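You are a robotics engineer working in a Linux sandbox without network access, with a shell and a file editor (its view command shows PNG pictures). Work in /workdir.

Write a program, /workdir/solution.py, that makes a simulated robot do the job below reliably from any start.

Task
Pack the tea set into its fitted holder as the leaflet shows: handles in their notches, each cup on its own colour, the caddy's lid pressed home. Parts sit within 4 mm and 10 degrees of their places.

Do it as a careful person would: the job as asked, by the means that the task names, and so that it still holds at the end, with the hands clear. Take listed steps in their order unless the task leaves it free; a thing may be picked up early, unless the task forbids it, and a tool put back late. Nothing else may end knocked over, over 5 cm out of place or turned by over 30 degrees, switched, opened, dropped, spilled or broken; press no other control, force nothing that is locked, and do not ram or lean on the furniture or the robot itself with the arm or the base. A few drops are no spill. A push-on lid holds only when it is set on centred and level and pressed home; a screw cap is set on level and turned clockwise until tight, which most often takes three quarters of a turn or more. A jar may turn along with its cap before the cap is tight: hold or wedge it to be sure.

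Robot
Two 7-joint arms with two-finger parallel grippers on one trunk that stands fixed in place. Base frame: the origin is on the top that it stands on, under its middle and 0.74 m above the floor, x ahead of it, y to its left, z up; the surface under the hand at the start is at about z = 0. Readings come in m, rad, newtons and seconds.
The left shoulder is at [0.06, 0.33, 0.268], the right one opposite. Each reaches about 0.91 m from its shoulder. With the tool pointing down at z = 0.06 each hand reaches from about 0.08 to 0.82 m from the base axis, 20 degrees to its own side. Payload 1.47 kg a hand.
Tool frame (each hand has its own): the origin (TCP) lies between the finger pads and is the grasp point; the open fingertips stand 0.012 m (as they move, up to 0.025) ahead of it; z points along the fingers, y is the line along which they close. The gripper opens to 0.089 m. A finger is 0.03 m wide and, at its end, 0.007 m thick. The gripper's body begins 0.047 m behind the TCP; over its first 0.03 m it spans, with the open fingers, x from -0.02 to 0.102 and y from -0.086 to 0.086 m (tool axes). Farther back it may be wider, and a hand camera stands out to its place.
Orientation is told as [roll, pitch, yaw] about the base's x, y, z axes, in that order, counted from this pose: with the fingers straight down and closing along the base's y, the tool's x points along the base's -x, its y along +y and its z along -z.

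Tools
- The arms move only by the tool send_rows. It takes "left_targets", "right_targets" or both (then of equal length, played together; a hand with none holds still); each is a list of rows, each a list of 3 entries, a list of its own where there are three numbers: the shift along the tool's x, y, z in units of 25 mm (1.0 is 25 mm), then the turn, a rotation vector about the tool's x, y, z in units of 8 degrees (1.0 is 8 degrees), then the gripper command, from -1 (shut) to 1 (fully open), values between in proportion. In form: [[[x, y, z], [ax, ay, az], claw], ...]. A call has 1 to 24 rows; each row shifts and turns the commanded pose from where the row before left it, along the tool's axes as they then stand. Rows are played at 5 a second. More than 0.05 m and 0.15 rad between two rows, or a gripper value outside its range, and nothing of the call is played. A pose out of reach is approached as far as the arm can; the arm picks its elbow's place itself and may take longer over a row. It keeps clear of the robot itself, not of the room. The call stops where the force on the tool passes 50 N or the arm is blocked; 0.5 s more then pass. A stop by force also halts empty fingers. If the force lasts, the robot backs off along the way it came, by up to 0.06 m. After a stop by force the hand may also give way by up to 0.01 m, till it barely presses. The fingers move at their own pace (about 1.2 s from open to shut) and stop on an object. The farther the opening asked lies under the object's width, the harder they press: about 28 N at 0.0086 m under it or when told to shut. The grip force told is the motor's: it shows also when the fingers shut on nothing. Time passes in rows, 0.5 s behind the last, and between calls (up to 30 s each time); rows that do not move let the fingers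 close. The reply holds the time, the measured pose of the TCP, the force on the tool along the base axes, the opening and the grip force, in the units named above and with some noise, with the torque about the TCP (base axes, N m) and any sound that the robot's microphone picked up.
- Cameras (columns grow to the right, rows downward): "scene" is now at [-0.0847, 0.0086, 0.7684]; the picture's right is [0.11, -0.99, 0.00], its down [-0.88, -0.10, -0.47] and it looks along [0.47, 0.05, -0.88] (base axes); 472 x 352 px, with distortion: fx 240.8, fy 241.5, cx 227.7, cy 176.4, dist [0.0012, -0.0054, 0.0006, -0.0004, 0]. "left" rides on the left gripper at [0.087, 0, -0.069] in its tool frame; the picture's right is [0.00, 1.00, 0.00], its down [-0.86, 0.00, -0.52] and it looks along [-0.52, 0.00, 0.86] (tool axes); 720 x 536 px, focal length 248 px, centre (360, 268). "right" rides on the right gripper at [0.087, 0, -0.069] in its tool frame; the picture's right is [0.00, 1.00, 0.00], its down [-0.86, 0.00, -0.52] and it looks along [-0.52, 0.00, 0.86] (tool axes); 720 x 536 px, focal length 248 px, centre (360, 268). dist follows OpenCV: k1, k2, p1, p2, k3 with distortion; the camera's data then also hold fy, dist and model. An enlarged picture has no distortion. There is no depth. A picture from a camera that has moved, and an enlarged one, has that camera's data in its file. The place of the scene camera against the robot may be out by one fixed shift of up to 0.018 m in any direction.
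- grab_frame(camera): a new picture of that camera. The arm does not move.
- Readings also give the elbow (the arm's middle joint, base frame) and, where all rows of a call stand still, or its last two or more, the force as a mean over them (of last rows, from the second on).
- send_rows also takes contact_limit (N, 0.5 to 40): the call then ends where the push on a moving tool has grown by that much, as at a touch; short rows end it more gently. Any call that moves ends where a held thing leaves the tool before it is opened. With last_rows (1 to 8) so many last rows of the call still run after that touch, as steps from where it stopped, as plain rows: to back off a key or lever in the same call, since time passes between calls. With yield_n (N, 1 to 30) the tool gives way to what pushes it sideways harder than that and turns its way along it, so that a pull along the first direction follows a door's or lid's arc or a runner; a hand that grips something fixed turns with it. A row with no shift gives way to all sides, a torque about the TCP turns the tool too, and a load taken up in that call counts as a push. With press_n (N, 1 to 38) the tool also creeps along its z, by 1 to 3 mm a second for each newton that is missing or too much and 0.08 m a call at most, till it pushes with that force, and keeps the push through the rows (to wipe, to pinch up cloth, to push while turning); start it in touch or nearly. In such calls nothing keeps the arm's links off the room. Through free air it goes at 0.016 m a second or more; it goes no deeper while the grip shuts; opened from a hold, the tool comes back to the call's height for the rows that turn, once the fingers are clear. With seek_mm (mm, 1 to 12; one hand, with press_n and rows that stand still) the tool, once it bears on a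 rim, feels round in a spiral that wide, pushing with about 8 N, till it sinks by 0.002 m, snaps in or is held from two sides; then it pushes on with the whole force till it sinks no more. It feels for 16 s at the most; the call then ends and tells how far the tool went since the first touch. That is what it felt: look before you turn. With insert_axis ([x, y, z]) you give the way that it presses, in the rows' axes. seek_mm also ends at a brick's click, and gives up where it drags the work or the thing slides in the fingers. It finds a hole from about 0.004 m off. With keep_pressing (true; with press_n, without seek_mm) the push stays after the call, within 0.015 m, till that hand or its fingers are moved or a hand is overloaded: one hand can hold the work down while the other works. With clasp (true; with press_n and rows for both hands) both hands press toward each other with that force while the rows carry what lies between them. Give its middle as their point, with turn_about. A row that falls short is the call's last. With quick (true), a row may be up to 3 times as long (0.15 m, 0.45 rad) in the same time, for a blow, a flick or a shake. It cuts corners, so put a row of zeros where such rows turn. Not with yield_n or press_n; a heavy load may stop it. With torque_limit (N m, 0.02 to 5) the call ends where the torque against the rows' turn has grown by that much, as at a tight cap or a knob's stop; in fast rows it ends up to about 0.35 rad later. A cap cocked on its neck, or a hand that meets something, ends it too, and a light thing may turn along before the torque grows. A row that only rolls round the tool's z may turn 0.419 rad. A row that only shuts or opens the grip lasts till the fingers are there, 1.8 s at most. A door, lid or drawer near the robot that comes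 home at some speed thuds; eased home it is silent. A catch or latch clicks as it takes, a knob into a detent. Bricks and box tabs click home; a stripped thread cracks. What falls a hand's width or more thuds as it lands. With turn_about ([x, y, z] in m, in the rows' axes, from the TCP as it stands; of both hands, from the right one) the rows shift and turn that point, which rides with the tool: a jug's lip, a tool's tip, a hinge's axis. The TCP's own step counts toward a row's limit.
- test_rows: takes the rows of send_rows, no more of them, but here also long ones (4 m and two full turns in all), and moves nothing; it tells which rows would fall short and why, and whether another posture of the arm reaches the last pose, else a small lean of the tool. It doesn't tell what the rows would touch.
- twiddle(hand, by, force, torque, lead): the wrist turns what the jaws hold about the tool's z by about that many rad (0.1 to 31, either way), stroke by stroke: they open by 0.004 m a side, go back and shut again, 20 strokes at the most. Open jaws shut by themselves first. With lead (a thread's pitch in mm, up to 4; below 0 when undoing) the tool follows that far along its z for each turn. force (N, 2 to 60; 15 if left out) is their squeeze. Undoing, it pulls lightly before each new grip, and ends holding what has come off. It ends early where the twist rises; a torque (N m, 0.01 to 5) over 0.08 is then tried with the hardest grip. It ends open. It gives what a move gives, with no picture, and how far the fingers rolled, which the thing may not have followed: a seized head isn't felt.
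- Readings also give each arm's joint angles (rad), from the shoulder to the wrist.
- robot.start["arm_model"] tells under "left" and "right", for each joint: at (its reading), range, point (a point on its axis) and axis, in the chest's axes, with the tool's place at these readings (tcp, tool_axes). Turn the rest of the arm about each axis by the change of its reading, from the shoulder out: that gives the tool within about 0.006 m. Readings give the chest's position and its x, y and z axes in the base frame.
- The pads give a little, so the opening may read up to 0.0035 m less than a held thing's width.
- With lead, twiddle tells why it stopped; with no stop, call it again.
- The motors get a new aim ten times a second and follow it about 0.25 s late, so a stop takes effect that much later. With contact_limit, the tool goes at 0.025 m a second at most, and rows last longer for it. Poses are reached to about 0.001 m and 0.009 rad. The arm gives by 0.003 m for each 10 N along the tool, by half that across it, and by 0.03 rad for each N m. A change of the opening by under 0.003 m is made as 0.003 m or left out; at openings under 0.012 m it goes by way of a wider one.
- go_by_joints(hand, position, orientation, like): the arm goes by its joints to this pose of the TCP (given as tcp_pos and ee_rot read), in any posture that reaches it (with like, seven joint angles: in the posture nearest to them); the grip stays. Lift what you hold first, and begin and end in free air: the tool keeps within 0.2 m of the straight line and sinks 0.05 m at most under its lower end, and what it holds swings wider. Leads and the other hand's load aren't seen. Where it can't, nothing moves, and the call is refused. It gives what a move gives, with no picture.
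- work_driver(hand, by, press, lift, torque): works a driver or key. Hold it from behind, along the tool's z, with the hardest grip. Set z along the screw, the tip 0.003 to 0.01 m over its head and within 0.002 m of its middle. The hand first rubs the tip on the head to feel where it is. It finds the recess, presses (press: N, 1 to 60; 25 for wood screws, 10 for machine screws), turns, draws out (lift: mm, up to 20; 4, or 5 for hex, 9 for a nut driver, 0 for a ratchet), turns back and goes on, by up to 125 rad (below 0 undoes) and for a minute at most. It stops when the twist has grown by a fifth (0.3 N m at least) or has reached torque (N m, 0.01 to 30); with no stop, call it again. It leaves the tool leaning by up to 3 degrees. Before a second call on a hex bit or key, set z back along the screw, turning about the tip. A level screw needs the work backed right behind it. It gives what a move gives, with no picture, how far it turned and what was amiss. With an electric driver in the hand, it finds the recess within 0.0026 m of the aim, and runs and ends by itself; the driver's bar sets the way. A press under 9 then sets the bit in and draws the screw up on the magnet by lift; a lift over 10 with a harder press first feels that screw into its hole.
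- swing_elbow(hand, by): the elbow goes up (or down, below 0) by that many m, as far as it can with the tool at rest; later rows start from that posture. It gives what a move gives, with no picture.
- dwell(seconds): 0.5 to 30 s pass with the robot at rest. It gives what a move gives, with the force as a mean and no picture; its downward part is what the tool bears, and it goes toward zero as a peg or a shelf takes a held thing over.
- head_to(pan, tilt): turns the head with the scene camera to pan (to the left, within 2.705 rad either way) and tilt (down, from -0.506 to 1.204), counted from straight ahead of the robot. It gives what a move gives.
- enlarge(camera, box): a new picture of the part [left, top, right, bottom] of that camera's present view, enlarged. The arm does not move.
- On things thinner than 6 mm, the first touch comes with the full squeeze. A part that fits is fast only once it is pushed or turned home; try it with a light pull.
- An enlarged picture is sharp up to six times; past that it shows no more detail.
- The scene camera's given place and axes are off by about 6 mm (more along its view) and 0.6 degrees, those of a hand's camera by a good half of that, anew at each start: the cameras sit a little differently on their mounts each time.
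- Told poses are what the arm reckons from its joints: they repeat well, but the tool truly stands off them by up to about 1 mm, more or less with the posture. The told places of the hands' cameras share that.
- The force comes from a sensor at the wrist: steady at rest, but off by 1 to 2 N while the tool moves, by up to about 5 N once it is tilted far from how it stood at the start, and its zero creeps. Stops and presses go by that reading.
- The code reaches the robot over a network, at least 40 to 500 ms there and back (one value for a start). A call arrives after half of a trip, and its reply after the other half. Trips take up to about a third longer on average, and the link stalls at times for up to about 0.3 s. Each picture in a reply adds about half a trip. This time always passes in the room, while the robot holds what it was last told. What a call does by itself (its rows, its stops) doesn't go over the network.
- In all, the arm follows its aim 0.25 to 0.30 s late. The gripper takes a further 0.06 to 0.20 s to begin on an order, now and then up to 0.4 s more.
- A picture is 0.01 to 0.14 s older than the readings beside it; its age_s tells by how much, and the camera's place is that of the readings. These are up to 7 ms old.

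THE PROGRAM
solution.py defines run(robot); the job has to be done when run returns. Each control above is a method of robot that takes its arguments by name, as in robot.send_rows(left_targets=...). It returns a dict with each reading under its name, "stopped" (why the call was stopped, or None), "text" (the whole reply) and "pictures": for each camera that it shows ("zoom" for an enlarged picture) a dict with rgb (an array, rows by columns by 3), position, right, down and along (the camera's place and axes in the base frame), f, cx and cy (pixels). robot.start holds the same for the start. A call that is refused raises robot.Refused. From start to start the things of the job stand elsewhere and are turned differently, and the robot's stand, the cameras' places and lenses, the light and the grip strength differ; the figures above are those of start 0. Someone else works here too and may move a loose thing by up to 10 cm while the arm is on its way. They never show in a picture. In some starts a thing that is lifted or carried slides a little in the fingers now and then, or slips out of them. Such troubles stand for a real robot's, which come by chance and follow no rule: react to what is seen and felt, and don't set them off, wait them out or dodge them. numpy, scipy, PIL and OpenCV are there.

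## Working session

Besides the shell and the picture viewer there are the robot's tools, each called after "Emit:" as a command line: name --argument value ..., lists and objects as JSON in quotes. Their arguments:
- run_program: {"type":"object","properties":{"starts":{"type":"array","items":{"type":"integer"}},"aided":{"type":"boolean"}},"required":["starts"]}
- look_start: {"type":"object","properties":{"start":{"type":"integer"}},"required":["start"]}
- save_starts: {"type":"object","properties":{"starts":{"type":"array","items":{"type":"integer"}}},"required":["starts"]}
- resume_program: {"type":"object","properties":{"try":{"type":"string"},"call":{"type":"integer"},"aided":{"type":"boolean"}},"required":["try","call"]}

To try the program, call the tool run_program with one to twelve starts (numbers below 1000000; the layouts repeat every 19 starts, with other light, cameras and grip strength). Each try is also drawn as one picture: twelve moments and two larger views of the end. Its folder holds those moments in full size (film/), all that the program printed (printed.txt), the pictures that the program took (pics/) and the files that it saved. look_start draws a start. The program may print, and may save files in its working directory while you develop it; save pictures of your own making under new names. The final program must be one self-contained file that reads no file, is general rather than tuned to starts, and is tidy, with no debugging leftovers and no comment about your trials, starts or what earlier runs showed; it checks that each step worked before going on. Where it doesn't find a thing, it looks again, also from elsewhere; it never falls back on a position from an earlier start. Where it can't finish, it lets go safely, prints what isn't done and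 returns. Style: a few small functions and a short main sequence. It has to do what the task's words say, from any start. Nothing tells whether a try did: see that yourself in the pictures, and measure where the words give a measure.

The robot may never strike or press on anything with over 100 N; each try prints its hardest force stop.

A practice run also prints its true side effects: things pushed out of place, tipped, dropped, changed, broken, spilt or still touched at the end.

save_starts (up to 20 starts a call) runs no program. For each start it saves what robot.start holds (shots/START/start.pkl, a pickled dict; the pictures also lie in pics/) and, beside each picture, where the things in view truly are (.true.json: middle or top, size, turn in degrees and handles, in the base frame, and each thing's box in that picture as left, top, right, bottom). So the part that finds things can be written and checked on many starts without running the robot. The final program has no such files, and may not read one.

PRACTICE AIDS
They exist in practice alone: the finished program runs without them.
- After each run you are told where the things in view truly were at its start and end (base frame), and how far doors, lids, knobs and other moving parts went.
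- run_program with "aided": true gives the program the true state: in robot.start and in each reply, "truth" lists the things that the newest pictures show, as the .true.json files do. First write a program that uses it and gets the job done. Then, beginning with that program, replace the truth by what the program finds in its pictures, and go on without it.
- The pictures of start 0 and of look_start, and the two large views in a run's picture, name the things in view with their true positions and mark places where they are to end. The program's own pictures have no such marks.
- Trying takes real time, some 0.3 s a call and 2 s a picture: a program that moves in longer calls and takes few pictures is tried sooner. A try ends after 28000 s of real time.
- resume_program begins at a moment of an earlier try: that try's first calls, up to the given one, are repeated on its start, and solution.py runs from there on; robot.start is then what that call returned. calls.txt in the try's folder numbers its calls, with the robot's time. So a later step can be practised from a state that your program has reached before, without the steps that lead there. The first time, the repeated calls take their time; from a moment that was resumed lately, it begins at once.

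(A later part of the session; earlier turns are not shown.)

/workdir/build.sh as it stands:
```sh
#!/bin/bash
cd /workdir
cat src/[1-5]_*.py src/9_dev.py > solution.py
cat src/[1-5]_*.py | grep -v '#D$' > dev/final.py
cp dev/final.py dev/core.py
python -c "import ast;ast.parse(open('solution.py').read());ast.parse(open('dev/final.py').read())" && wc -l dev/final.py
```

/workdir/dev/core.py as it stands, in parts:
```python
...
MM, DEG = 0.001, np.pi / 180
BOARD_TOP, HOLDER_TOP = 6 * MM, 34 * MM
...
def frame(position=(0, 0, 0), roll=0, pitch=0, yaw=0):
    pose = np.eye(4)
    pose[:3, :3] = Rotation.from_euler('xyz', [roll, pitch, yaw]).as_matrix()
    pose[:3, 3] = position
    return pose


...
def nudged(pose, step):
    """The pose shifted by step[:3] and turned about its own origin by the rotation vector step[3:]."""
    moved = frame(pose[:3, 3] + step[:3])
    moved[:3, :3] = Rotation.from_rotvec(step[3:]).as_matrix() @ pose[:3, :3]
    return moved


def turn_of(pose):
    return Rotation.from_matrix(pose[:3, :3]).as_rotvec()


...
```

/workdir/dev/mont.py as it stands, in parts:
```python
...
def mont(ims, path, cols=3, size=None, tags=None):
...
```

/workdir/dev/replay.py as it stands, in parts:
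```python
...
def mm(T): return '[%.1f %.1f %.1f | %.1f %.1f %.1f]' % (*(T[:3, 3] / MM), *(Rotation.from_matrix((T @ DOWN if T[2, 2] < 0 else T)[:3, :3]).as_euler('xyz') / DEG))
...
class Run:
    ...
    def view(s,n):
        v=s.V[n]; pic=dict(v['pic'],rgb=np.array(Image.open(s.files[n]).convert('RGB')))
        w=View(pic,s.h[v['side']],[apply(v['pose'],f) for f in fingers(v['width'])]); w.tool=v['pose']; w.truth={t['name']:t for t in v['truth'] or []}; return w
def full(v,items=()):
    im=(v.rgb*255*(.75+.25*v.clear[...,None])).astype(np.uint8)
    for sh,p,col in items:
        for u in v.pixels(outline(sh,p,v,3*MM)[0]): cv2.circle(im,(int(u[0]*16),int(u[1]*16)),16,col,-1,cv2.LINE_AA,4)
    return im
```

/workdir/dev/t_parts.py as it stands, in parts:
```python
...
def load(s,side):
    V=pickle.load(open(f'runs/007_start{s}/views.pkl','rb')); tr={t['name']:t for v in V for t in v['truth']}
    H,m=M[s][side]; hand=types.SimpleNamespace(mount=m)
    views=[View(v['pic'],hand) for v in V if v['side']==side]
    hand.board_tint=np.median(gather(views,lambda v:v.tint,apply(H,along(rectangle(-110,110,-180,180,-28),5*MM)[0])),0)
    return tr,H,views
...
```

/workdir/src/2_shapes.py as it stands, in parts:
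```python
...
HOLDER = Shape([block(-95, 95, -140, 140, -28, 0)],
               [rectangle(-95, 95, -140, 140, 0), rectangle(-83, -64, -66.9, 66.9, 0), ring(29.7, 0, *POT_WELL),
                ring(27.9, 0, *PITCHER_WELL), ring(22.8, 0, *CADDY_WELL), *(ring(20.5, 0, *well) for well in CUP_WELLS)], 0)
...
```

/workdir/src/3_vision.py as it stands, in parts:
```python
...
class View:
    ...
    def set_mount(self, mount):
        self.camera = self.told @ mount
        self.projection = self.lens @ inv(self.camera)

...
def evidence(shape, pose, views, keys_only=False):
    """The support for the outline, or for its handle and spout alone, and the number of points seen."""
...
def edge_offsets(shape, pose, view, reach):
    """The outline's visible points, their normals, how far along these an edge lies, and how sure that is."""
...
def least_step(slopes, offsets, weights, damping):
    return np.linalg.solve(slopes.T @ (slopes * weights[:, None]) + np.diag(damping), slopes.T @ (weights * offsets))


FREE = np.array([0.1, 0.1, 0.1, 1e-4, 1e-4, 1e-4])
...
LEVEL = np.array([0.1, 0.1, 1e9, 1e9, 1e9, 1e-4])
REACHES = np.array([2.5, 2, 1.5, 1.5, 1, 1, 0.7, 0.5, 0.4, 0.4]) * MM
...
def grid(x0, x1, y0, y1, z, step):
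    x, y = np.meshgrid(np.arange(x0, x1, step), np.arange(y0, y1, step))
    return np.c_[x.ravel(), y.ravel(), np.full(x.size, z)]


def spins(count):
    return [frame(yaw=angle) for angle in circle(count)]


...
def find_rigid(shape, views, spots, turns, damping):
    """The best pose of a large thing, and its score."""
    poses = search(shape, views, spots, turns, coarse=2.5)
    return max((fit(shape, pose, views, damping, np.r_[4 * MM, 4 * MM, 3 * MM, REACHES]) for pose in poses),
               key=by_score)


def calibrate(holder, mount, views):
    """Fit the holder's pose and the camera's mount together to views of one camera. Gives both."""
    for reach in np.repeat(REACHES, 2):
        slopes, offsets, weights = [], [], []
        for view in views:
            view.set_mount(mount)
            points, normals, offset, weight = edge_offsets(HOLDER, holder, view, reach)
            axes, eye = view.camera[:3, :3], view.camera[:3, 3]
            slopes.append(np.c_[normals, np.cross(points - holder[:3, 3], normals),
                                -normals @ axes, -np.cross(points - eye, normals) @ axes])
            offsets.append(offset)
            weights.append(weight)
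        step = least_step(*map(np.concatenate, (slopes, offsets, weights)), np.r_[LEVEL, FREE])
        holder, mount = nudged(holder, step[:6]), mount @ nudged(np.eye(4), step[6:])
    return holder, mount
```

```bash
cd /workdir && grep -v "^   " runs/010_start19/log.txt | cut -c1-220 | head -150
```

```text
holder right [330.8 32.0 34.0 | 0.0 -0.0 -9.6] mount [27.6 -2.5 -0.1 | -0.8 -5.0 8.2] 0.59
holder left [320.3 29.7 34.0 | 0.0 -0.0 0.3] mount [-0.7 -3.2 -2.9 | -0.1 -0.2 0.1] 0.59
found teapot [466.6 241.9 6.7 | 0.7 0.5 -78.0] 0.51
found pitcher [244.1 248.1 6.0 | 0.2 0.1 -169.8] 0.66
found infuser [422.1 437.5 5.9 | -14.8 0.2 -0.6] 0.58
found sieve [228.5 419.0 6.0 | -3.9 -7.3 -0.2] 0.44
found teapot lid [493.8 377.4 7.1 | -0.5 -0.6 0.0] 0.47
found tongs [493.8 -34.7 7.1 | 1.4 -0.5 -80.3] 0.67
leaflet [534.0 28.6 0.0 | 0.0 -0.0 0.1] 0.4382242259381213
plan teapot left (0, 195) (0, 195) 0.69 1.09 tries 1
close teapot [466.2 241.4 5.8 | 0.5 0.4 -77.9] moved [0.4 -0.6 -0.9 | -0.3 -0.1 0.1] 0.58
held teapot [0.5 0.1 41.5 | 0.3 0.0 -165.3] slid [0.2 0.3 0.4 | -0.3 -0.2 0.5] 0.56
held teapot [0.7 0.3 41.3 | 0.4 -0.0 -165.3] slid [0.2 -0.1 0.1 | -0.1 -0.0 0.0] 0.58
hover [320.3 29.4 33.7 | 0.0 -0.0 0.2] 0.64 off [-0.2 -0.7 0.1 | -0.1 -0.1 -0.3]
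lowered teapot [0.5 0.9 0.9 | -0.0 -0.0 0.2]
check teapot [0.4 0.7 0.6 | 0.0 0.0 0.2] 0.64
plan pitcher left (0, 210) (0, 210) 1.06 0.70 tries 1
close pitcher [244.1 248.9 5.7 | 0.0 0.2 -169.7] moved [-0.2 -0.8 -0.3 | -0.2 0.1 0.1] 0.66
held pitcher [0.0 0.1 49.3 | 0.1 0.2 -149.6] slid [0.1 0.4 0.2 | 0.2 0.0 -0.3] 0.43
held pitcher [0.1 0.0 49.4 | 0.1 0.2 -149.5] slid [0.0 0.1 -0.0 | 0.0 0.0 -0.1] 0.56
hover [319.7 29.4 33.7 | 0.0 -0.0 0.2] 0.65 off [0.6 -0.0 -0.2 | 0.3 0.3 -0.3]
lowered pitcher [0.6 0.6 0.4 | -0.2 -0.1 -0.3]
check pitcher [0.4 0.5 0.3 | 0.0 -0.0 -0.1] 0.73
plan infuser left (0, 195) (0, 120) 0.67 0.67 tries 1
close infuser [422.7 437.8 4.1 | -13.9 -0.1 -0.5] moved [0.6 0.8 -1.6 | 0.8 -0.3 -0.0] 0.62
held infuser [-0.7 0.4 51.2 | 0.7 0.0 -165.1] slid [-0.6 -0.2 -0.1 | -0.8 0.3 0.0] 0.63
held infuser [-0.3 0.4 50.9 | 0.5 -0.1 -165.1] slid [0.4 0.2 0.3 | 0.2 -0.2 -0.0] 0.64
hover [320.1 29.7 33.7 | 0.0 -0.0 0.3] 0.69 off [0.4 -0.8 0.3 | -0.0 -0.2 -0.2]
lowered infuser [1.2 -0.1 3.6 | -0.1 0.1 -0.3]
check infuser [0.6 -1.2 0.3 | 0.0 -0.0 -0.0] 0.70
plan sieve left (-15, 150) (-15, 135) 1.38 1.17 tries 3
close sieve [228.3 418.0 2.8 | -7.6 -8.4 -0.2] moved [-0.6 -0.8 -3.2 | -3.7 -1.1 -0.0] 0.40
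held sieve [-3.7 -0.4 38.9 | 4.3 -10.7 149.0] slid [-7.4 5.1 -4.7 | 3.2 2.4 0.0] 0.27
held sieve [-3.8 -0.6 39.0 | 3.8 -11.1 149.0] slid [0.0 0.2 -0.1 | 0.5 -0.4 -0.0] 0.26
hover [319.9 29.6 33.9 | 0.0 -0.0 0.3] 0.56 off [0.5 0.9 -0.6 | 0.4 -0.5 0.1]
lowered sieve [-0.2 -0.0 1.7 | 0.2 0.1 0.0]
check sieve [2.0 -1.0 -0.1 | -0.0 0.0 0.0] 0.64
plan teapot lid left (0, 180) (0, 150) 1.13 1.13 tries 1
close teapot lid [493.8 376.7 5.7 | 0.3 0.6 0.0] moved [-0.0 -0.7 -1.4 | 0.8 1.1 0.0] 0.45
held teapot lid [-1.0 0.2 42.1 | 0.4 -0.4 179.9] slid [-0.3 -0.9 0.0 | -0.3 -0.4 -0.0] 0.47
held teapot lid [-0.9 0.2 42.0 | 0.4 -0.6 179.9] slid [0.1 0.0 0.1 | 0.0 -0.2 -0.0] 0.45
hover [320.2 29.5 33.7 | 0.0 -0.0 0.3] 0.72 off [-1.3 0.3 2.3 | -0.2 -0.4 -0.1]
held teapot lid [-0.7 0.1 41.9 | 0.2 -0.7 179.9] slid [0.2 0.1 0.1 | 0.2 -0.1 -0.0] 0.44
hover [320.3 29.4 33.8 | 0.0 -0.0 0.3] 0.72 off [0.6 0.1 0.2 | 0.1 -0.5 -0.1]
lowered teapot lid [0.2 -0.0 -0.5 | -0.2 0.2 0.3]
check teapot lid [2.0 -0.9 1.7 | 0.0 0.0 -0.0] 0.53
holder right [337.8 32.5 34.0 | -0.0 -0.0 -18.1] mount [47.0 1.6 3.4 | -1.8 -9.4 15.5] 0.57
holder left [320.1 29.8 34.0 | 0.0 -0.0 0.2] mount [-0.6 -3.2 -2.8 | -0.1 -0.2 0.2] 0.60
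found caddy [33.7 -477.3 6.9 | 5.6 28.9 3.9] 0.55
found tongs [494.1 -35.0 6.1 | 3.5 -1.1 -80.4] 0.64
plan caddy right (0, 150) (0, -30) 1.02 0.67 tries 1
close caddy [35.4 -477.7 9.6 | 6.4 28.8 3.9] moved [0.1 -0.2 3.2 | 0.9 -0.1 -0.0] 0.07
SETBACK caddy it is not where it was
holder right [337.6 33.0 34.0 | 0.0 0.0 -18.4] mount [47.4 1.8 2.9 | -1.8 -9.5 15.8] 0.61
holder left [320.0 29.8 34.0 | 0.0 -0.0 0.0] mount [-0.8 -2.8 -2.8 | -0.0 -0.2 0.3] 0.62
found tongs [494.0 -35.3 6.0 | 3.7 -1.4 -80.6] 0.61
holder right [338.9 32.9 34.0 | 0.0 0.0 -20.3] mount [51.5 3.6 3.4 | -2.1 -10.3 17.5] 0.62
holder left [320.1 29.8 34.0 | 0.0 -0.0 -0.0] mount [-0.7 -3.2 -2.8 | -0.1 -0.2 0.4] 0.62
found tongs [493.7 -35.4 6.3 | 2.7 -0.5 -80.6] 0.56
holder right [337.8 31.9 34.0 | 0.0 0.0 -18.6] mount [47.0 2.2 2.4 | -1.9 -9.4 16.1] 0.62
holder left [320.1 29.7 34.0 | -0.0 -0.0 0.4] mount [-0.7 -3.4 -2.8 | -0.2 -0.1 0.0] 0.60
found tongs [494.4 -34.2 6.1 | 4.5 -1.5 -80.3] 0.54
holder right [338.0 31.9 34.0 | 0.0 0.0 -18.7] mount [46.4 2.6 2.1 | -1.8 -9.4 16.1] 0.63
holder left [320.0 29.8 34.0 | -0.0 -0.0 0.1] mount [-0.6 -3.4 -2.9 | -0.1 -0.2 0.3] 0.62
found tongs [493.6 -35.1 6.8 | 3.4 -1.1 -80.6] 0.56
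holder right [337.7 32.1 34.0 | 0.0 0.0 -18.6] mount [47.2 2.6 2.2 | -1.8 -9.5 16.0] 0.63
holder left [320.0 29.7 34.0 | 0.0 -0.0 0.2] mount [-0.9 -3.3 -2.9 | -0.1 -0.1 0.2] 0.62
found caddy [573.7 236.3 12.3 | -25.8 -1.6 -0.1] 0.32
found tongs [493.8 -34.7 6.9 | 3.3 -0.8 -80.4] 0.56
plan tongs right (0, 0) (0, 0) 3.54 5.23 tries 1
close tongs [495.9 -35.0 9.5 | 3.6 -4.2 -77.8] moved [0.6 2.2 2.4 | 0.4 -3.3 2.8] 0.06
SETBACK tongs it is not where it was
found tongs [508.4 -32.5 9.2 | 6.6 -1.6 -99.4] 0.49
SETBACK tongs no grip has room
found tongs [508.6 -32.2 12.0 | 2.4 -1.6 -99.3] 0.39
SETBACK tongs no grip has room
found tongs [508.0 -32.4 12.9 | 1.1 -4.6 -99.4] 0.35
SETBACK tongs no grip has room
found tongs [507.8 -32.3 13.6 | 0.0 -7.1 -99.3] 0.38
cpu 236.834609002
```

```bash
cd /workdir && grep -v "^   " runs/010_start20/log.txt | cut -c1-200 | head -150; ls runs dev; grep "pic" runs/010_start19/log.txt | head -18 | tr '\n' ' '
```

```text
holder right [320.1 -19.9 34.0 | -0.0 -0.0 0.3] mount [2.2 2.1 -2.4 | 0.3 0.2 -0.5] 0.64
holder left [319.9 -20.0 34.0 | -0.0 -0.0 -0.1] mount [0.8 -0.9 -3.8 | 0.2 -0.3 -0.0] 0.60
found teapot [418.8 184.2 6.9 | -0.3 -0.3 145.8] 0.53
found pitcher [264.2 210.3 6.4 | 0.1 0.4 -138.5] 0.71
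found infuser [435.6 315.1 6.7 | -1.2 -1.3 -0.2] 0.66
found sieve [204.6 333.4 6.6 | -0.8 -0.1 0.0] 0.54
found teapot lid [286.2 378.2 7.0 | -0.4 -0.8 -0.0] 0.42
found caddy [475.2 -177.9 5.7 | 0.1 0.2 0.0] 0.72
found caddy lid [359.4 -397.9 6.1 | 0.5 0.4 -0.0] 0.78
found white cup [410.9 -286.4 5.9 | 0.3 -0.9 -0.0] 0.80
found green cup [509.7 -381.2 3.9 | 0.7 20.0 -0.0] 0.57
found blue cup [298.8 -300.1 5.4 | 0.4 -0.6 -0.0] 0.78
found yellow cup [401.1 -209.7 5.6 | -0.2 -0.1 0.0] 0.78
found tongs [465.2 -19.3 4.9 | 1.1 -2.6 -89.8] 0.66
leaflet [534.7 -86.1 0.0 | -0.0 -0.0 0.5] 0.5825177433872444
plan teapot left (0, 150) (0, 150) 1.42 1.19 tries 1
close teapot [419.2 183.4 5.7 | -0.2 -0.1 146.0] moved [-0.7 0.4 -1.2 | 0.1 0.2 0.2] 0.50
held teapot [0.9 -0.0 40.8 | -0.1 -0.1 150.0] slid [0.2 -0.6 0.4 | 0.2 0.0 -0.1] 0.47
held teapot [1.3 0.1 40.6 | 0.2 -0.1 150.0] slid [0.2 -0.3 0.2 | -0.3 0.0 0.0] 0.59
hover [319.6 -20.5 34.2 | -0.0 -0.0 -0.2] 0.63 off [-0.9 0.2 0.3 | -0.4 0.0 0.3]
lowered teapot [0.2 0.2 0.3 | 0.1 0.1 -0.2]
check teapot [0.2 0.5 0.3 | -0.0 -0.0 -0.2] 0.66
plan pitcher left (0, 210) (0, 210) 0.77 0.70 tries 1
close pitcher [263.9 209.7 6.0 | -0.0 0.1 -138.8] moved [0.7 0.3 -0.4 | -0.2 -0.3 -0.4] 0.70
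held pitcher [0.7 0.0 49.8 | -0.3 -0.2 -149.6] slid [0.1 0.9 0.2 | 0.1 -0.1 -0.3] 0.49
held pitcher [0.6 -0.1 49.8 | -0.3 0.0 -149.5] slid [-0.2 0.0 0.0 | 0.0 0.2 -0.1] 0.57
hover [320.0 -20.2 34.2 | -0.0 -0.0 -0.2] 0.71 off [1.1 -2.8 -0.2 | 0.3 0.1 -0.4]
held pitcher [0.6 -0.0 49.7 | -0.3 -0.0 -149.6] slid [0.1 -0.0 0.0 | -0.1 -0.0 0.1] 0.56
hover [319.9 -20.3 34.1 | -0.0 -0.0 -0.2] 0.70 off [0.1 0.5 0.6 | -0.3 0.1 0.2]
lowered pitcher [0.8 0.3 0.4 | -0.2 0.0 -0.3]
check pitcher [0.0 -0.0 0.2 | 0.0 -0.0 -0.4] 0.74
plan infuser left (0, 180) (0, 120) 0.67 0.67 tries 1
close infuser [435.1 315.6 5.8 | -0.4 0.1 -0.2] moved [-0.5 0.5 -0.8 | 0.8 1.4 0.0] 0.62
held infuser [-0.4 -0.0 51.7 | -0.0 0.4 179.9] slid [-0.1 1.2 0.1 | 0.0 0.4 -0.0] 0.59
held infuser [0.6 -0.1 51.1 | -0.3 -0.3 180.0] slid [1.0 0.1 0.6 | 0.3 -0.6 -0.0] 0.62
hover [319.7 -20.4 34.0 | -0.0 -0.0 -0.2] 0.71 off [2.0 0.9 1.6 | -0.1 -0.7 0.1]
held infuser [0.6 -0.1 51.1 | -0.3 -0.2 180.0] slid [-0.0 0.0 -0.0 | 0.1 0.1 -0.0] 0.63
hover [319.6 -20.3 33.9 | -0.0 -0.0 -0.2] 0.72 off [-0.1 0.3 0.4 | -0.1 0.2 0.1]
lowered infuser [0.6 -0.4 4.0 | -0.2 -0.2 -0.3]
check infuser [0.0 -0.7 1.0 | 0.0 -0.0 0.0] 0.71
plan sieve left (-15, 180) (-15, 120) 1.50 1.17 tries 1
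close sieve [204.6 332.9 6.5 | -0.4 0.3 -0.0] moved [-0.0 -0.5 -0.2 | 0.4 0.5 -0.0] 0.53
held sieve [2.1 -0.0 33.9 | -0.4 -14.3 179.9] slid [-1.8 0.1 -1.1 | 0.3 0.5 -0.0] 0.56
held sieve [2.1 -0.0 33.9 | -0.5 -14.3 179.9] slid [-0.1 0.0 -0.0 | 0.0 0.1 0.0] 0.55
hover [320.1 -20.1 34.0 | -0.0 -0.0 -0.2] 0.65 off [0.1 1.1 -1.9 | -0.0 0.3 0.4]
held sieve [2.0 0.0 34.0 | -0.4 -14.2 179.9] slid [-0.1 -0.0 -0.1 | -0.0 0.0 -0.0] 0.55
hover [320.0 -20.6 34.2 | -0.0 -0.0 -0.2] 0.67 off [0.3 0.1 0.1 | 0.4 0.1 -0.1]
lowered sieve [0.2 -0.2 1.8 | -0.3 -0.0 -0.2]
check sieve [1.0 -1.2 0.1 | 0.0 0.0 0.0] 0.69
plan teapot lid left (0, 195) (0, 135) 1.13 1.13 tries 1
close teapot lid [285.0 377.5 5.0 | -0.3 1.2 -0.0] moved [-1.3 -0.7 -2.0 | 0.0 2.0 0.0] 0.45
held teapot lid [1.8 0.3 41.2 | 0.9 -0.8 -165.0] slid [0.7 0.4 0.8 | -0.9 -0.8 0.0] 0.38
held teapot lid [2.2 0.2 41.2 | 0.2 -1.5 -165.0] slid [0.4 0.2 0.1 | 0.7 -0.6 -0.0] 0.51
hover [319.8 -20.3 33.9 | -0.0 -0.0 -0.2] 0.72 off [1.5 1.2 -1.2 | 0.7 -0.4 0.1]
held teapot lid [2.2 0.2 41.2 | 0.2 -1.4 -165.0] slid [-0.0 0.0 -0.0 | 0.1 0.1 -0.0] 0.49
hover [319.9 -20.1 34.4 | -0.0 -0.0 -0.2] 0.73 off [-0.4 -0.1 -0.2 | 0.2 0.0 0.1]
lowered teapot lid [0.6 -0.3 -1.7 | 0.2 -0.1 0.0]
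check teapot lid [1.6 -2.3 2.1 | 0.0 -0.0 0.0] 0.57
plan caddy right (0, 225) (0, -30) 0.67 0.67 tries 1
close caddy [474.5 -179.4 3.3 | 0.3 -0.6 -0.0] moved [-0.7 -1.5 -2.4 | 0.2 -0.9 -0.0] 0.74
held caddy [-0.1 -0.4 52.5 | -0.3 0.3 -135.1] slid [0.4 0.3 1.6 | 0.2 0.2 0.0] 0.70
held caddy [0.1 -0.3 52.2 | -0.5 0.5 -135.1] slid [0.2 0.1 0.3 | 0.3 0.2 0.0] 0.57
hover [319.3 -20.1 34.3 | -0.0 -0.0 0.3] 0.64 off [0.3 -0.6 0.9 | 0.5 0.4 0.0]
lowered caddy [0.9 0.6 11.2 | -0.0 0.0 -0.0]
held caddy [0.0 -0.2 52.1 | -0.5 0.4 -135.1] slid [-0.0 -0.1 0.0 | -0.1 -0.0 -0.0] 0.53
hover [319.2 -20.2 34.2 | -0.0 -0.0 0.3] 0.64 off [-0.1 -0.7 0.3 | -0.1 0.0 0.0]
lowered caddy [-0.0 -0.1 -1.0 | -0.1 0.2 -0.0]
check caddy [0.7 -0.4 -1.9 | 0.0 0.0 0.0] 0.63
plan caddy lid right (0, 135) (0, 225) 1.13 0.67 tries 1
close caddy lid [359.0 -397.7 6.2 | 0.8 3.3 0.1] moved [-0.4 0.2 0.1 | 0.3 2.8 0.0] 0.68
held caddy lid [1.2 -0.5 30.1 | -0.1 -3.6 135.2] slid [0.7 -0.4 -0.3 | 0.1 -3.3 0.0] 0.62
held caddy lid [1.6 -0.3 29.7 | 0.8 -3.5 135.2] slid [0.2 -0.4 0.4 | -0.9 0.1 0.0] 0.61
hover [319.3 -20.0 34.2 | -0.0 -0.0 0.3] 0.70 off [-0.7 -0.7 2.1 | -0.9 -0.1 -0.2]
held caddy lid [1.7 -0.3 29.7 | 1.0 -3.5 135.2] slid [0.1 -0.0 0.1 | -0.2 -0.0 0.0] 0.60
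hover [319.3 -20.0 34.2 | -0.0 -0.0 0.3] 0.70 off [0.4 -0.1 -0.6 | -0.1 -0.1 0.3]
lowered caddy lid [0.6 -0.8 11.1 | -0.2 0.2 -0.3]
held caddy lid [2.1 -0.4 29.4 | 2.2 -5.4 135.2] slid [0.4 -0.2 0.3 | -1.2 -1.9 -0.0] 0.61
hover [319.4 -19.9 34.2 | -0.0 -0.0 0.3] 0.69 off [0.3 0.2 0.3 | -0.9 -1.7 -0.2]
lowered caddy lid [0.2 -0.4 0.7 | -0.1 -0.1 -0.0]
check caddy lid [0.3 0.4 1.9 | -0.0 0.0 -0.0] 0.68
plan white cup right (0, 180) (0, -60) 0.67 1.00 tries 1
close white cup [410.6 -286.7 6.3 | -0.1 -0.3 -0.0] moved [-0.3 -0.3 0.3 | -0.4 0.5 -0.0] 0.75
held white cup [-1.1 -0.0 46.2 | 0.0 0.1 -179.9] slid [0.0 0.1 -0.3 | 0.1 0.1 -0.0] 0.56
held white cup [-1.0 0.1 46.2 | 0.2 -0.1 -179.9] slid [0.1 -0.1 -0.1 | -0.2 -0.2 -0.0] 0.60
hover [320.7 -19.2 33.9 | -0.0 -0.0 0.4] 0.55 off [-1.5 -0.3 0.6 | 0.0 -0.2 -0.2]
lowered white cup [0.7 0.7 -0.3 | -0.0 -0.3 0.2]
check white cup [-0.8 -0.1 0.2 | 0.0 0.0 0.0] 0.81
plan green cup right (0, 180) (0, 0) 0.67 1.01 tries 1
close green cup [509.4 -382.4 3.5 | 0.0 18.3 -0.0] moved [-0.2 -1.2 -0.5 | -0.7 -1.7 0.0] 0.49
held green cup [0.4 -0.2 44.6 | -0.5 -0.5 179.6] slid [1.0 0.8 0.7 | 0.3 -0.4 0.0] 0.43
held green cup [0.2 0.1 44.3 | 0.2 0.2 179.6] slid [-0.1 -0.3 0.3 | -0.7 0.7 -0.0] 0.59
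hover [320.5 -19.5 34.1 | -0.0 -0.0 0.3] 0.58 off [-0.5 0.3 1.3 | -0.7 0.4 -0.0]
lowered green cup [0.0 -1.0 -0.0 | -0.2 -0.2 -0.1]
check green cup [0.3 0.7 0.3 | 0.0 -0.0 -0.0] 0.77
plan blue cup right (0, 180) (0, -45) 0.67 1.00 tries 1
close blue cup [296.4 -299.7 4.1 | -0.3 0.9 0.0] moved [-2.4 0.4 -1.3 | -0.7 1.5 -0.0] 0.72
held blue cup [2.4 0.0 44.3 | 0.2 -0.9 179.9] slid [1.9 -0.1 1.8 | -0.1 -1.1 0.0] 0.69
held blue cup [2.6 -0.1 44.3 | 0.0 -1.1 179.9] slid [0.2 0.1 -0.0 | 0.1 -0.2 -0.0] 0.70
hover [320.1 -19.4 34.2 | -0.0 -0.0 0.3] 0.74 off [-0.8 0.1 0.0 | 0.1 -0.4 0.1]
lowered blue cup [0.5 0.4 -0.8 | 0.2 0.2 0.1]
check blue cup [-0.5 -0.1 -0.3 | 0.0 -0.0 -0.0] 0.74
plan yellow cup right (0, 240) (0, 225) 0.67 1.12 tries 1
close yellow cup [401.2 -209.8 6.1 | 0.3 -0.3 0.0] moved [0.1 -0.2 0.5 | 0.5 -0.2 -0.0] 0.73
held yellow cup [0.2 -0.1 46.8 | -0.2 0.3 -119.7] slid [0.4 -0.2 -0.5 | -0.1 0.1 -0.0] 0.61
held yellow cup [0.8 -0.3 46.4 | -0.3 0.4 -119.7] slid [0.1 0.6 0.4 | 0.2 0.1 0.0] 0.67
hover [320.3 -19.4 34.3 | -0.0 -0.0 0.3] 0.70 off [-0.6 0.5 -0.4 | -0.1 -0.1 -0.0]
lowered yellow cup [-0.9 -0.0 -0.4 | -0.0 0.4 -0.1]
check yellow cup [-1.3 -0.2 -0.2 | 0.0 -0.0 -0.0] 0.80
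SETBACK tongs no grip has room
found tongs [465.2 -19.8 6.0 | 0.3 0.3 -89.7] 0.70
plan tongs right (0, 0) (0, 0) 3.16 5.23 tries 1
close tongs [465.3 -19.6 7.2 | 1.4 0.8 -89.7] moved [-0.3 0.2 1.3 | 1.2 0.5 -0.0] 0.74
held tongs [0.6 -0.5 33.0 | 1.9 -0.6 -0.6] slid [-0.3 -0.1 -0.4 | -2.0 -0.5 0.3] 0.53
held tongs [0.6 -0.5 32.8 | 1.6 -0.6 -0.7] slid [-0.0 0.1 0.2 | 0.4 0.0 0.0] 0.72
hover [320.3 -19.1 34.3 | -0.0 -0.0 0.3] 0.60 off [1.1 -0.3 -0.8 | 0.6 -0.1 0.3]
lowered tongs [-0.6 -0.2 4.4 | 0.1 0.0 0.2]
check tongs [0.4 -0.7 4.5 | 0.0 0.0 0.3] 0.80
SETBACK tongs it does not sit in its seat
found tongs [246.1 -19.6 28.2 | 0.1 0.1 -89.3] 0.76
plan tongs right (0, 0) (0, 0) 5.48 5.23 tries 1
close tongs [246.3 -19.6 29.3 | 1.1 0.6 -89.4] moved [-0.0 0.2 1.0 | 0.9 0.5 -0.0] 0.81
held tongs [0.3 -0.4 32.8 | 1.3 -0.4 -0.7] slid [-0.5 0.5 -0.5 | -1.1 -0.3 0.6] 0.70
held tongs [0.3 -0.4 32.9 | 1.2 -0.5 -0.7] slid [0.0 0.0 -0.1 | 0.1 -0.1 0.0] 0.71
hover [320.3 -19.4 34.3 | -0.0 -0.0 0.3] 0.58 off [0.1 0.1 -0.5 | 0.1 0.2 -0.0]
lowered tongs [-0.3 0.4 4.7 | 0.3 0.2 -0.2]
check tongs [-0.1 0.1 4.3 | -0.0 0.0 -0.0] 0.81
SETBACK tongs it does not sit in its seat
found tongs [246.9 -19.8 28.5 | 0.2 0.3 -89.7] 0.76
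plan tongs right (0, 0) (0, 0) 5.13 5.23 tries 1
close tongs [246.3 -19.9 28.9 | -1.4 0.4 -89.8] moved [0.1 -0.5 0.5 | -1.6 0.2 -0.1] 0.79
held tongs [0.6 0.3 33.6 | -1.4 -0.1 -0.0] slid [-0.4 0.1 -0.7 | 1.4 -0.4 -0.3] 0.70
held tongs [0.5 0.2 33.8 | -1.4 -0.3 -0.0] slid [0.1 -0.0 -0.3 | -0.0 -0.2 0.0] 0.70
hover [320.4 -19.1 34.2 | -0.0 -0.0 0.4] 0.58 off [0.2 -0.1 0.0 | 0.1 -0.3 -0.3]
lowered tongs [-0.6 0.0 4.2 | 0.0 0.3 0.2]
check tongs [-0.4 -0.4 3.8 | 0.0 0.0 0.2] 0.80
cpu 90.174543843
dev:
base.py
calib0.py
core.py
final.py
geo.py
mont.py
mount14.pkl
mounts.pkl
replay.py
shape.py
shape2.py
shape3.py
shape4.py
show.py
survey_script.py
t_holder.py
t_parts.py
t_show.py
vis0.py

runs:
002_start1
003_start0
004_start14
005_start14
006_start0
007_start19
007_start20
007_start21
007_start22
007_start23
007_start24
007_start25
007_start26
007_start27
007_start28
007_start29
007_start30
008_start0
009_start19
010_start19
010_start20
   pic 6 right    pic 8 right    pic 11 right    pic 13 right    pic 16 right    pic 19 right    pic 21 right    pic 24 right    pic 29 left    pic 31 left    pic 34 left    pic 36 left    pic 39 left    pic 42 left    pic 44 left    pic 47 left    pic 51 left    pic 56 left 
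```

```bash
cd /workdir && cat dev/t_holder.py dev/t_parts.py dev/survey_script.py; cat > /tmp/a.py <<'E'
import sys; sys.path.insert(0,'dev')
from replay import *
R=Run('010_start19')
for h in R.h.values(): h.mount=np.eye(4)
views=[R.view(n) for n in (16,19)]
spots, turns = grid(0.2, 0.5, -0.25, 0.25, HOLDER_TOP, 7 * MM), spins(80)
for v in views:
    for d in (FREE,LEVEL):
        p,s=find_rigid(HOLDER,[v],spots,turns,d); print(mm(p),s)
E
python /tmp/a.py
```

```text
import sys,pickle,time; sys.path.insert(0,'dev')
from core import *
out={}
for s in range(19,31):
    V=pickle.load(open(f'runs/007_start{s}/views.pkl','rb'))
    tr={t['name']:t for v in V for t in v['truth']}; T=np.array(tr['fitted tea holder']['centre'])
    res={}
    for side in ('left','right'):
        t0=time.time()
        views=[View(v['pic'],np.eye(4)) for v in V if v['side']==side]
        own=[]
        for v in views[2:]:
            c=search(HOLDER,[v],grid(.2,.5,-.25,.25,HOLDER_TOP,7*MM),[frame(yaw=a+.04) for a in circle(80)],3,2.5)
            own.append(max((fit(HOLDER,p,[v],FREE,np.r_[4*MM,4*MM,3*MM,REACHES]) for p in c),key=lambda r:r[1]))
        t1=time.time()
        H=frame([*(own[0][0]+own[1][0])[:2,3]/2,HOLDER_TOP],yaw=turn_of(own[0][0])[2])
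        m=inv(views[2].told)@H@inv(own[0][0])@views[2].told
        H,m=calibrate(H,m,views)
        q=[round(float(fit(HOLDER,H,[v],LEVEL,REACHES[-1:])[1]),2) for v in views]
        print(s,side[0],[round(float(o[1]),2) for o in own],np.round(H[:3,3]*1e3-T*1e3,1)[:2],np.round(turn_of(H)[2]/DEG,2),'mount',np.round(m[:3,3]*1e3,1),np.round(turn_of(m)/DEG,2),q,round(t1-t0,1),flush=True)
        res[side]=(H,m)
    out[s]=res
pickle.dump(out,open('dev/mounts.pkl','wb'))
import sys,pickle,time,types; sys.path.insert(0,'dev')
from core import *
cv2.setNumThreads(1)
M=pickle.load(open('dev/mounts.pkl','rb'))
NAMES={'teapot':'clay teapot','pitcher':'white pitcher','infuser':'deep infuser','sieve':'shallow sieve','teapot lid':'clay teapot lid','caddy':'red tea caddy','caddy lid':'gold caddy lid','tongs':'bamboo tongs',**{c+' cup':f'small {c} cup' for c in CUP_TINTS}}
def middle(part,pose):
    P=np.vstack(part.shape.solids); return apply(pose,(P.max(0)+P.min(0))/2)
def load(s,side):
    V=pickle.load(open(f'runs/007_start{s}/views.pkl','rb')); tr={t['name']:t for v in V for t in v['truth']}
    H,m=M[s][side]; hand=types.SimpleNamespace(mount=m)
    views=[View(v['pic'],hand) for v in V if v['side']==side]
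    hand.board_tint=np.median(gather(views,lambda v:v.tint,apply(H,along(rectangle(-110,110,-180,180,-28),5*MM)[0])),0)
    return tr,H,views
if __name__=='__main__':
  for s in map(int,sys.argv[1:]):
    res={}; t0=time.time(); parts=tea_set(); lf=[]
    for side in ('left','right'):
        tr,H,views=load(s,side)
        spots=grid(.04,.57,-.62,.62,4.5*MM,2.5*MM)
        spots=spots[(np.abs(apply(inv(H),spots))[:,:2]>[.105,.15]).any(1)]
        for p in parts: res.setdefault(p.name,[]).extend(sightings(p,views,spots))
        L,q=find_rigid(LEAFLET,views,grid(.4,.7,-.3,.3,0,7*MM),[frame(yaw=a*DEG) for a in range(-30,31,3)],LEVEL)
        pass
    line=[]
    for p in parts:
        c=res[p.name]; d=np.array([norm(middle(p,T)-tr[NAMES[p.name]]['centre']) for T,q in c]); q=np.array([q for T,q in c])
        ok=np.array([-.005<apply(T,p.shape.surface)[:,2].min()<.011 for T,_ in c])
        if p.shape.keyed:
            T=c[np.argmax(q)][0]; e=(np.arctan2(T[1,0],T[0,0])/DEG-tr[NAMES[p.name]]['yaw']+180)%360-180
            if abs(e)>3: lf.append((p.name,round(e)))
        f=(d>.012)&ok
        if q[f].max(initial=0)>.85*q[d<.005].max(initial=0):
            T=c[np.argmax(q*f)][0]; n=min(tr,key=lambda n:norm(tr[n]['centre']-middle(p,T))); lf.append((p.name,'on',n,round(norm(tr[n]['centre']-middle(p,T))*1e3)))
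        line.append('%02d/%02d'%(100*q[d<.005].max(initial=0),100*q[(d>.012)&ok].max(initial=0)))
    print(s,round(time.time()-t0),' '.join(line),lf,flush=True)
import numpy as np, pickle
from scipy.spatial.transform import Rotation
DOWN = np.diag([-1.0, 1.0, -1.0, 1.0])
inv = np.linalg.inv
def frame(position=(0, 0, 0), roll=0, pitch=0, yaw=0):
    T = np.eye(4); T[:3, :3] = Rotation.from_euler('xyz', [roll, pitch, yaw]).as_matrix(); T[:3, 3] = position; return T
def wrap(a): return (a + np.pi) % (2 * np.pi) - np.pi
class Hand:
    def __init__(s, robot, side):
        s.robot, s.side = robot, side; s.base = np.array(robot.start['arm_model'][side]['point'][0][:2]); s.sign = np.sign(s.base[1]); s.note(robot.start)
    def note(s, r):
        s.pose = frame(r[s.side + '_tcp_pos'], *r[s.side + '_ee_rot']) @ DOWN; s.reply = r
    def polar(s, T):
        d = T[:2, 3] - s.base; az = np.arctan2(d[1], d[0]); r, p, y = Rotation.from_matrix((T @ DOWN)[:3, :3]).as_euler('xyz')
        return np.array([np.hypot(*d), az, T[2, 3], r, p, wrap(y - az - np.pi)])
    def unpolar(s, q):
        return frame([*(s.base + q[0] * np.array([np.cos(q[1]), np.sin(q[1])])), q[2]], q[3], q[4], q[5] + q[1] + np.pi) @ DOWN
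    def move(s, goal):
        a, b = s.polar(s.pose), s.polar(goal); d = b - a
        n = int(max(np.linalg.norm([d[0], d[1] * max(a[0], b[0]), d[2]]) / 0.04, (np.hypot(d[3], d[4]) + abs(d[5] + d[1])) / 0.14)) + 1
        path = [s.unpolar(q) for q in np.linspace(a, b, n + 1)]
        steps = [inv(p) @ q for p, q in zip(path, path[1:])]
        rows = [[list(t[:3, 3] / 0.025), list(Rotation.from_matrix(t[:3, :3]).as_rotvec(degrees=True) / 8), 1] for t in steps]
        for i in range(0, n, 24): s.note(s.robot.send_rows(**{s.side + '_targets': rows[i:i + 24]}))
        print(s.side, np.round(goal[:3, 3], 3), s.reply[s.side + '_tcp_pos'], s.reply[s.side + '_joint angles'], s.reply['stopped'], s.reply['time_s'])
    def home(s):
        s.note(s.robot.go_by_joints(hand=s.side, position=[0.32, s.sign * 0.48, 0.33], orientation=[0, 0, np.pi], like=[-0.5, -0.5, 0, 2.2, 0, 1.4, -0.5]))
        print('home', s.side, s.reply[s.side + '_tcp_pos'], s.reply[s.side + '_joint angles'], s.reply['stopped'], s.reply['time_s'])
def run(robot):
    H = [Hand(robot, 'left'), Hand(robot, 'right')]; S = []
    for h in H:
        h.move(frame([0, 0, 0.35 - h.pose[2, 3]]) @ h.pose); h.home()
    for h in H:
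        s = h.sign
        for x, y, z, yaw in ((0.36, 0.33, 0.33, 180), (0.34, 0.25, 0.33, 90), (0.33, 0.02, 0.26, 0), (0.34, 0.02, 0.26, 180)):
            h.move(frame([x, s * y, z], yaw=np.radians(s * yaw)) @ DOWN)
            r = robot.enlarge(camera=h.side, box=[160, 20, 560, 318])
            S.append(dict(side=h.side, pic=r['pictures']['zoom'], pose=h.pose, truth=r.get('truth')))
        h.move(frame([0.32, s * 0.48, 0.33], yaw=np.pi) @ DOWN)
    pickle.dump(S, open('views.pkl', 'wb'))
[324.3 26.7 34.1 | 0.1 -0.3 -0.1] 0.5914238906488186
[324.5 26.7 34.0 | 0.0 -0.0 -0.1] 0.588964248285061
[320.2 34.5 33.7 | 0.4 -0.4 -0.2] 0.6352347769388338
[320.4 34.8 34.0 | 0.0 -0.0 -0.0] 0.6270118527296112
```

```bash
cd /workdir && cat >> /tmp/a.py <<'E'
(first, score), (second, _) = (find_rigid(HOLDER, [view], spots, turns, FREE) for view in views)
holder = frame((*(first + second)[:2, 3] / 2, HOLDER_TOP), yaw=np.arctan2(first[1, 0], first[0, 0]))
m=inv(views[0].told) @ holder @ inv(first) @ views[0].camera
print(mm(holder),mm(m))
H,m=calibrate(holder,m,views); print(mm(H),mm(m))
views+= [R.view(n) for n in (21,24)]
for v in views: print(mm(v.tool))
H,m=calibrate(H,m,views); print(mm(H),mm(m))
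from mont import mont
mont([full(v,[(HOLDER,H,(255,0,0))]) for v in views],'view/a.png',2,(640,476))
E
python /tmp/a.py; cat dev/mont.py
```

```text
[324.3 26.7 34.1 | 0.1 -0.3 -0.1] 0.5914238906488186
[324.5 26.7 34.0 | 0.0 -0.0 -0.1] 0.588964248285061
[320.2 34.5 33.7 | 0.4 -0.4 -0.2] 0.6352347769388338
[320.4 34.8 34.0 | 0.0 -0.0 -0.0] 0.6270118527296112
[322.3 30.6 34.0 | 0.0 0.0 -0.1] [4.4 -0.3 -0.7 | 0.3 -0.1 -0.0]
[330.4 32.1 34.0 | 0.0 -0.0 -9.1] [25.3 -0.9 -0.1 | -0.4 -4.7 7.8]
[289.6 -19.8 300.2 | -0.0 0.2 0.0]
[380.2 -20.0 300.2 | -0.3 0.2 179.7]
[330.0 30.9 144.5 | -0.2 -0.0 -98.9]
[329.9 32.6 144.0 | -0.1 0.2 81.0]
[330.8 32.0 34.0 | 0.0 -0.0 -9.6] [27.5 -2.5 -0.1 | -0.8 -5.0 8.1]
import pickle, sys
from PIL import Image, ImageDraw
def mont(ims, path, cols=3, size=None, tags=None):
    ims=[Image.fromarray(i) if not isinstance(i,Image.Image) else i for i in ims]
    w,h=size or (max(i.size[0] for i in ims), max(i.size[1] for i in ims))
    W=Image.new('RGB',(w*cols,h*((len(ims)+cols-1)//cols)))
    for k,i in enumerate(ims):
        if size:
            s=min(w/i.size[0],h/i.size[1]); i=i.resize((int(i.size[0]*s),int(i.size[1]*s)),Image.LANCZOS)
        else: i=i.copy()
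        if tags: ImageDraw.Draw(i).text((4,4),str(tags[k]),fill=(0,255,255))
        W.paste(i,((k%cols)*w,(k//cols)*h))
    W.save(path)
```

```bash
cd /workdir && python - <<'E'
import re
s=open('src/3_vision.py').read()
old=s[s.index('def calibrate'):]
new='''def calibrate(holder, views):
    """Fit the holder's pose and the small error of the camera's mount to views of one camera. Gives both."""
    error, trust = np.zeros(6), np.repeat((0.3, 0.1), 3)
    for reach in np.repeat(np.r_[4 * MM, 3 * MM, REACHES], 2):
        slopes, offsets, weights = [np.eye(12)[6:]], [-error], [trust]
        for view in views:
            view.set_mount(nudged(np.eye(4), error))
            points, normals, offset, weight = edge_offsets(HOLDER, holder, view, reach)
            axes, eye = view.camera[:3, :3], view.camera[:3, 3]
            slopes.append(np.c_[normals, np.cross(points - holder[:3, 3], normals),
                                -normals @ axes, -np.cross(points - eye, normals) @ axes])
            offsets.append(offset)
            weights.append(weight)
        step = least_step(*map(np.concatenate, (slopes, offsets, weights)), np.r_[LEVEL, FREE])
        holder, error = nudged(holder, step[:6]), error + step[6:]
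    return holder, nudged(np.eye(4), error)


'''
open('src/3_vision.py','w').write(s.replace(old,new))
E
./build.sh; cat > /tmp/b.py <<'E'
import sys; sys.path.insert(0,'dev')
from replay import *
import time
spots, turns = grid(0.2, 0.5, -0.25, 0.25, HOLDER_TOP, 7 * MM), spins(80)
for d in ('010_start19','010_start20'):
    R=Run(d)
    for side in R.h:
        R.h[side].mount=np.eye(4)
        ns=[n for n,v in R.V.items() if v['side']==side][:8]
        vs=[R.view(n) for n in ns]
        T=np.array(vs[4].truth['fitted tea holder']['centre'])*1e3
        (a,s),(b,_)=(find_rigid(HOLDER,[v],spots,turns,LEVEL) for v in vs[4:6])
        H=frame((a+b)[:3,3]/2,yaw=turn_of(a)[2])
        t=time.time();H,m=calibrate(H,vs[4:6]); print(d,side,T,mm(H),mm(m),'%.2f'%evidence(HOLDER,H,vs[4:6]).__matmul__((1,0)),time.time()-t)
        if not(d.endswith('19') and side=='right') or True:
            H,m=calibrate(H,vs[4:8]); print('      ',mm(H),mm(m))
            H,m=calibrate(H,vs); print('      ',mm(H),mm(m))
E
python /tmp/b.py
```

```text
896 dev/final.py
010_start19 left [320.  30.  20.] [320.3 29.6 34.0 | 0.0 -0.0 0.4] [-1.0 -2.8 -2.8 | -0.0 -0.1 -0.0] 1962.98 0.29253530502319336
       [320.3 29.7 34.0 | 0.0 -0.0 0.3] [-0.7 -3.2 -2.9 | -0.1 -0.1 0.1]
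       [320.3 29.8 34.0 | -0.0 -0.0 0.0] [-0.5 -2.8 -2.8 | -0.0 -0.2 0.4]
010_start19 right [320.  30.  20.] [322.3 30.7 34.0 | 0.0 -0.0 0.0] [3.9 -2.6 -1.1 | -0.1 0.0 -0.1] 1994.20 0.2723534107208252
       [321.7 30.6 34.0 | 0.0 -0.0 0.7] [2.2 -2.9 -1.3 | -0.2 0.4 -0.6]
       [322.1 30.5 34.0 | 0.0 -0.0 0.1] [2.5 -3.8 -1.6 | -0.3 0.2 -0.1]
010_start20 left [320. -20.  20.] [320.0 -19.9 34.0 | 0.0 -0.0 0.0] [0.6 -0.7 -3.8 | 0.3 -0.2 -0.2] 2101.22 0.2688741683959961
       [319.9 -20.0 34.0 | -0.0 -0.0 -0.1] [0.8 -0.9 -3.8 | 0.2 -0.3 -0.0]
       [319.9 -20.0 34.0 | -0.0 -0.0 0.0] [0.6 -0.7 -3.7 | 0.3 -0.2 -0.2]
010_start20 right [320. -20.  20.] [320.1 -19.8 34.0 | -0.0 -0.0 -0.1] [3.2 2.5 -2.6 | 0.3 -0.1 -0.1] 2163.78 0.282440185546875
       [320.1 -19.9 34.0 | -0.0 -0.0 0.1] [2.3 2.1 -2.4 | 0.3 0.1 -0.3]
       [320.1 -19.9 34.0 | 0.0 -0.0 0.1] [2.5 2.0 -2.5 | 0.2 0.1 -0.3]
```

```bash
cd /workdir && ls runs/010_start20 runs/010_start20/film; python -c "
from PIL import Image; import glob
for f in sorted(glob.glob('runs/010_start20/film/*'))[:2]: print(f, Image.open(f).size)"; python - <<'E'
import pickle,json,glob,numpy as np
for s in range(19):
    tr={}
    for f in glob.glob(f'/workdir/shots/{s}/**/*.true.json',recursive=True):
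        d=json.load(open(f)); 
        for t in (d if isinstance(d,list) else d.get('things',[])): tr[t['name']]=t
    t=tr.get('bamboo tongs'); h=tr.get('fitted tea holder')
    print(s, t and (np.round(np.array(t['centre'])*1e3), t.get('yaw')), h and h['centre'], h and h.get('yaw'), len(tr))
E
```

```text
runs/010_start20:
calls.txt
film
film.png
hands.pkl
log.txt
pics
printed.txt
solution.py
views.pkl

runs/010_start20/film:
00_0s.png
01_28s.png
02_61s.png
03_106s.png
04_138s.png
05_192s.png
06_241s.png
07_308s.png
08_383s.png
09_476s.png
10_588s.png
11_693s.png
runs/010_start20/film/00_0s.png (640, 400)
runs/010_start20/film/01_28s.png (640, 400)
0 (array([493., -35.,  14.]), -80.0) [0.32, 0.03, 0.02] -90.0 15
1 (array([465., -20.,  14.]), -90.0) [0.32, -0.02, 0.02] -90.0 15
2 (array([458., 138.,  14.]), -79.0) [0.32, 0.08, 0.02] -90.0 15
3 (array([446., 144.,  14.]), 99.0) [0.32, 0.08, 0.02] -90.0 15
4 (array([ 465., -120.,   14.]), -90.0) [0.32, -0.12, 0.02] -90.0 14
5 (array([463., -38.,  14.]), -82.0) [0.32, -0.02, 0.02] -90.0 15
6 (array([478.,   1.,  14.]), -90.0) [0.32, -0.02, 0.02] -90.0 15
7 (array([ 315., -133.,   14.]), -8.0) [0.32, 0.08, 0.02] -90.0 15
8 (array([465., -20.,  14.]), -90.0) [0.32, -0.02, 0.02] -90.0 15
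9 (array([467.,  -6.,  14.]), 64.0) [0.32, 0.08, 0.02] -90.0 15
10 (array([495.,  14.,  14.]), 83.0) [0.32, -0.07, 0.02] -90.0 15
11 (array([446., 131.,  14.]), -82.0) [0.32, 0.08, 0.02] -90.0 15
12 (array([452.,  -1.,  14.]), 106.0) [0.32, 0.08, 0.02] -90.0 15
13 (array([472., -50.,  14.]), -124.0) [0.32, -0.02, 0.02] -90.0 15
14 (array([465., -20.,  14.]), -90.0) [0.32, -0.02, 0.02] -90.0 15
15 (array([480., -22.,  14.]), 76.0) [0.32, -0.02, 0.02] -90.0 15
16 (array([465.,  80.,  14.]), -90.0) [0.32, 0.08, 0.02] -90.0 15
17 (array([467., -26.,  14.]), 67.0) [0.32, 0.03, 0.02] -90.0 15
18 (array([465., -20.,  14.]), -90.0) [0.32, -0.02, 0.02] -90.0 15
```

```bash
cd /workdir && ls view | head -80; ls runs/002_start1/pics runs/003_start0/pics | head -60
```

```text
a.png
b.png
s19.png
s26.png
scenes.png
runs/002_start1/pics:
000_left.json
000_left.png
000_right.json
000_right.png
000_scene.json
000_scene.png

runs/003_start0/pics:
000_left.json
000_left.png
000_right.json
000_right.png
000_scene.json
000_scene.png
005_scene.json
005_scene.png
006_zoom.json
006_zoom.png
008_left.json
008_left.png
009_zoom.json
009_zoom.png
010_zoom.json
010_zoom.png
011_zoom.json
011_zoom.png
013_zoom.json
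013_zoom.png
014_zoom.json
014_zoom.png
015_zoom.json
015_zoom.png
017_left.json
017_left.png
```

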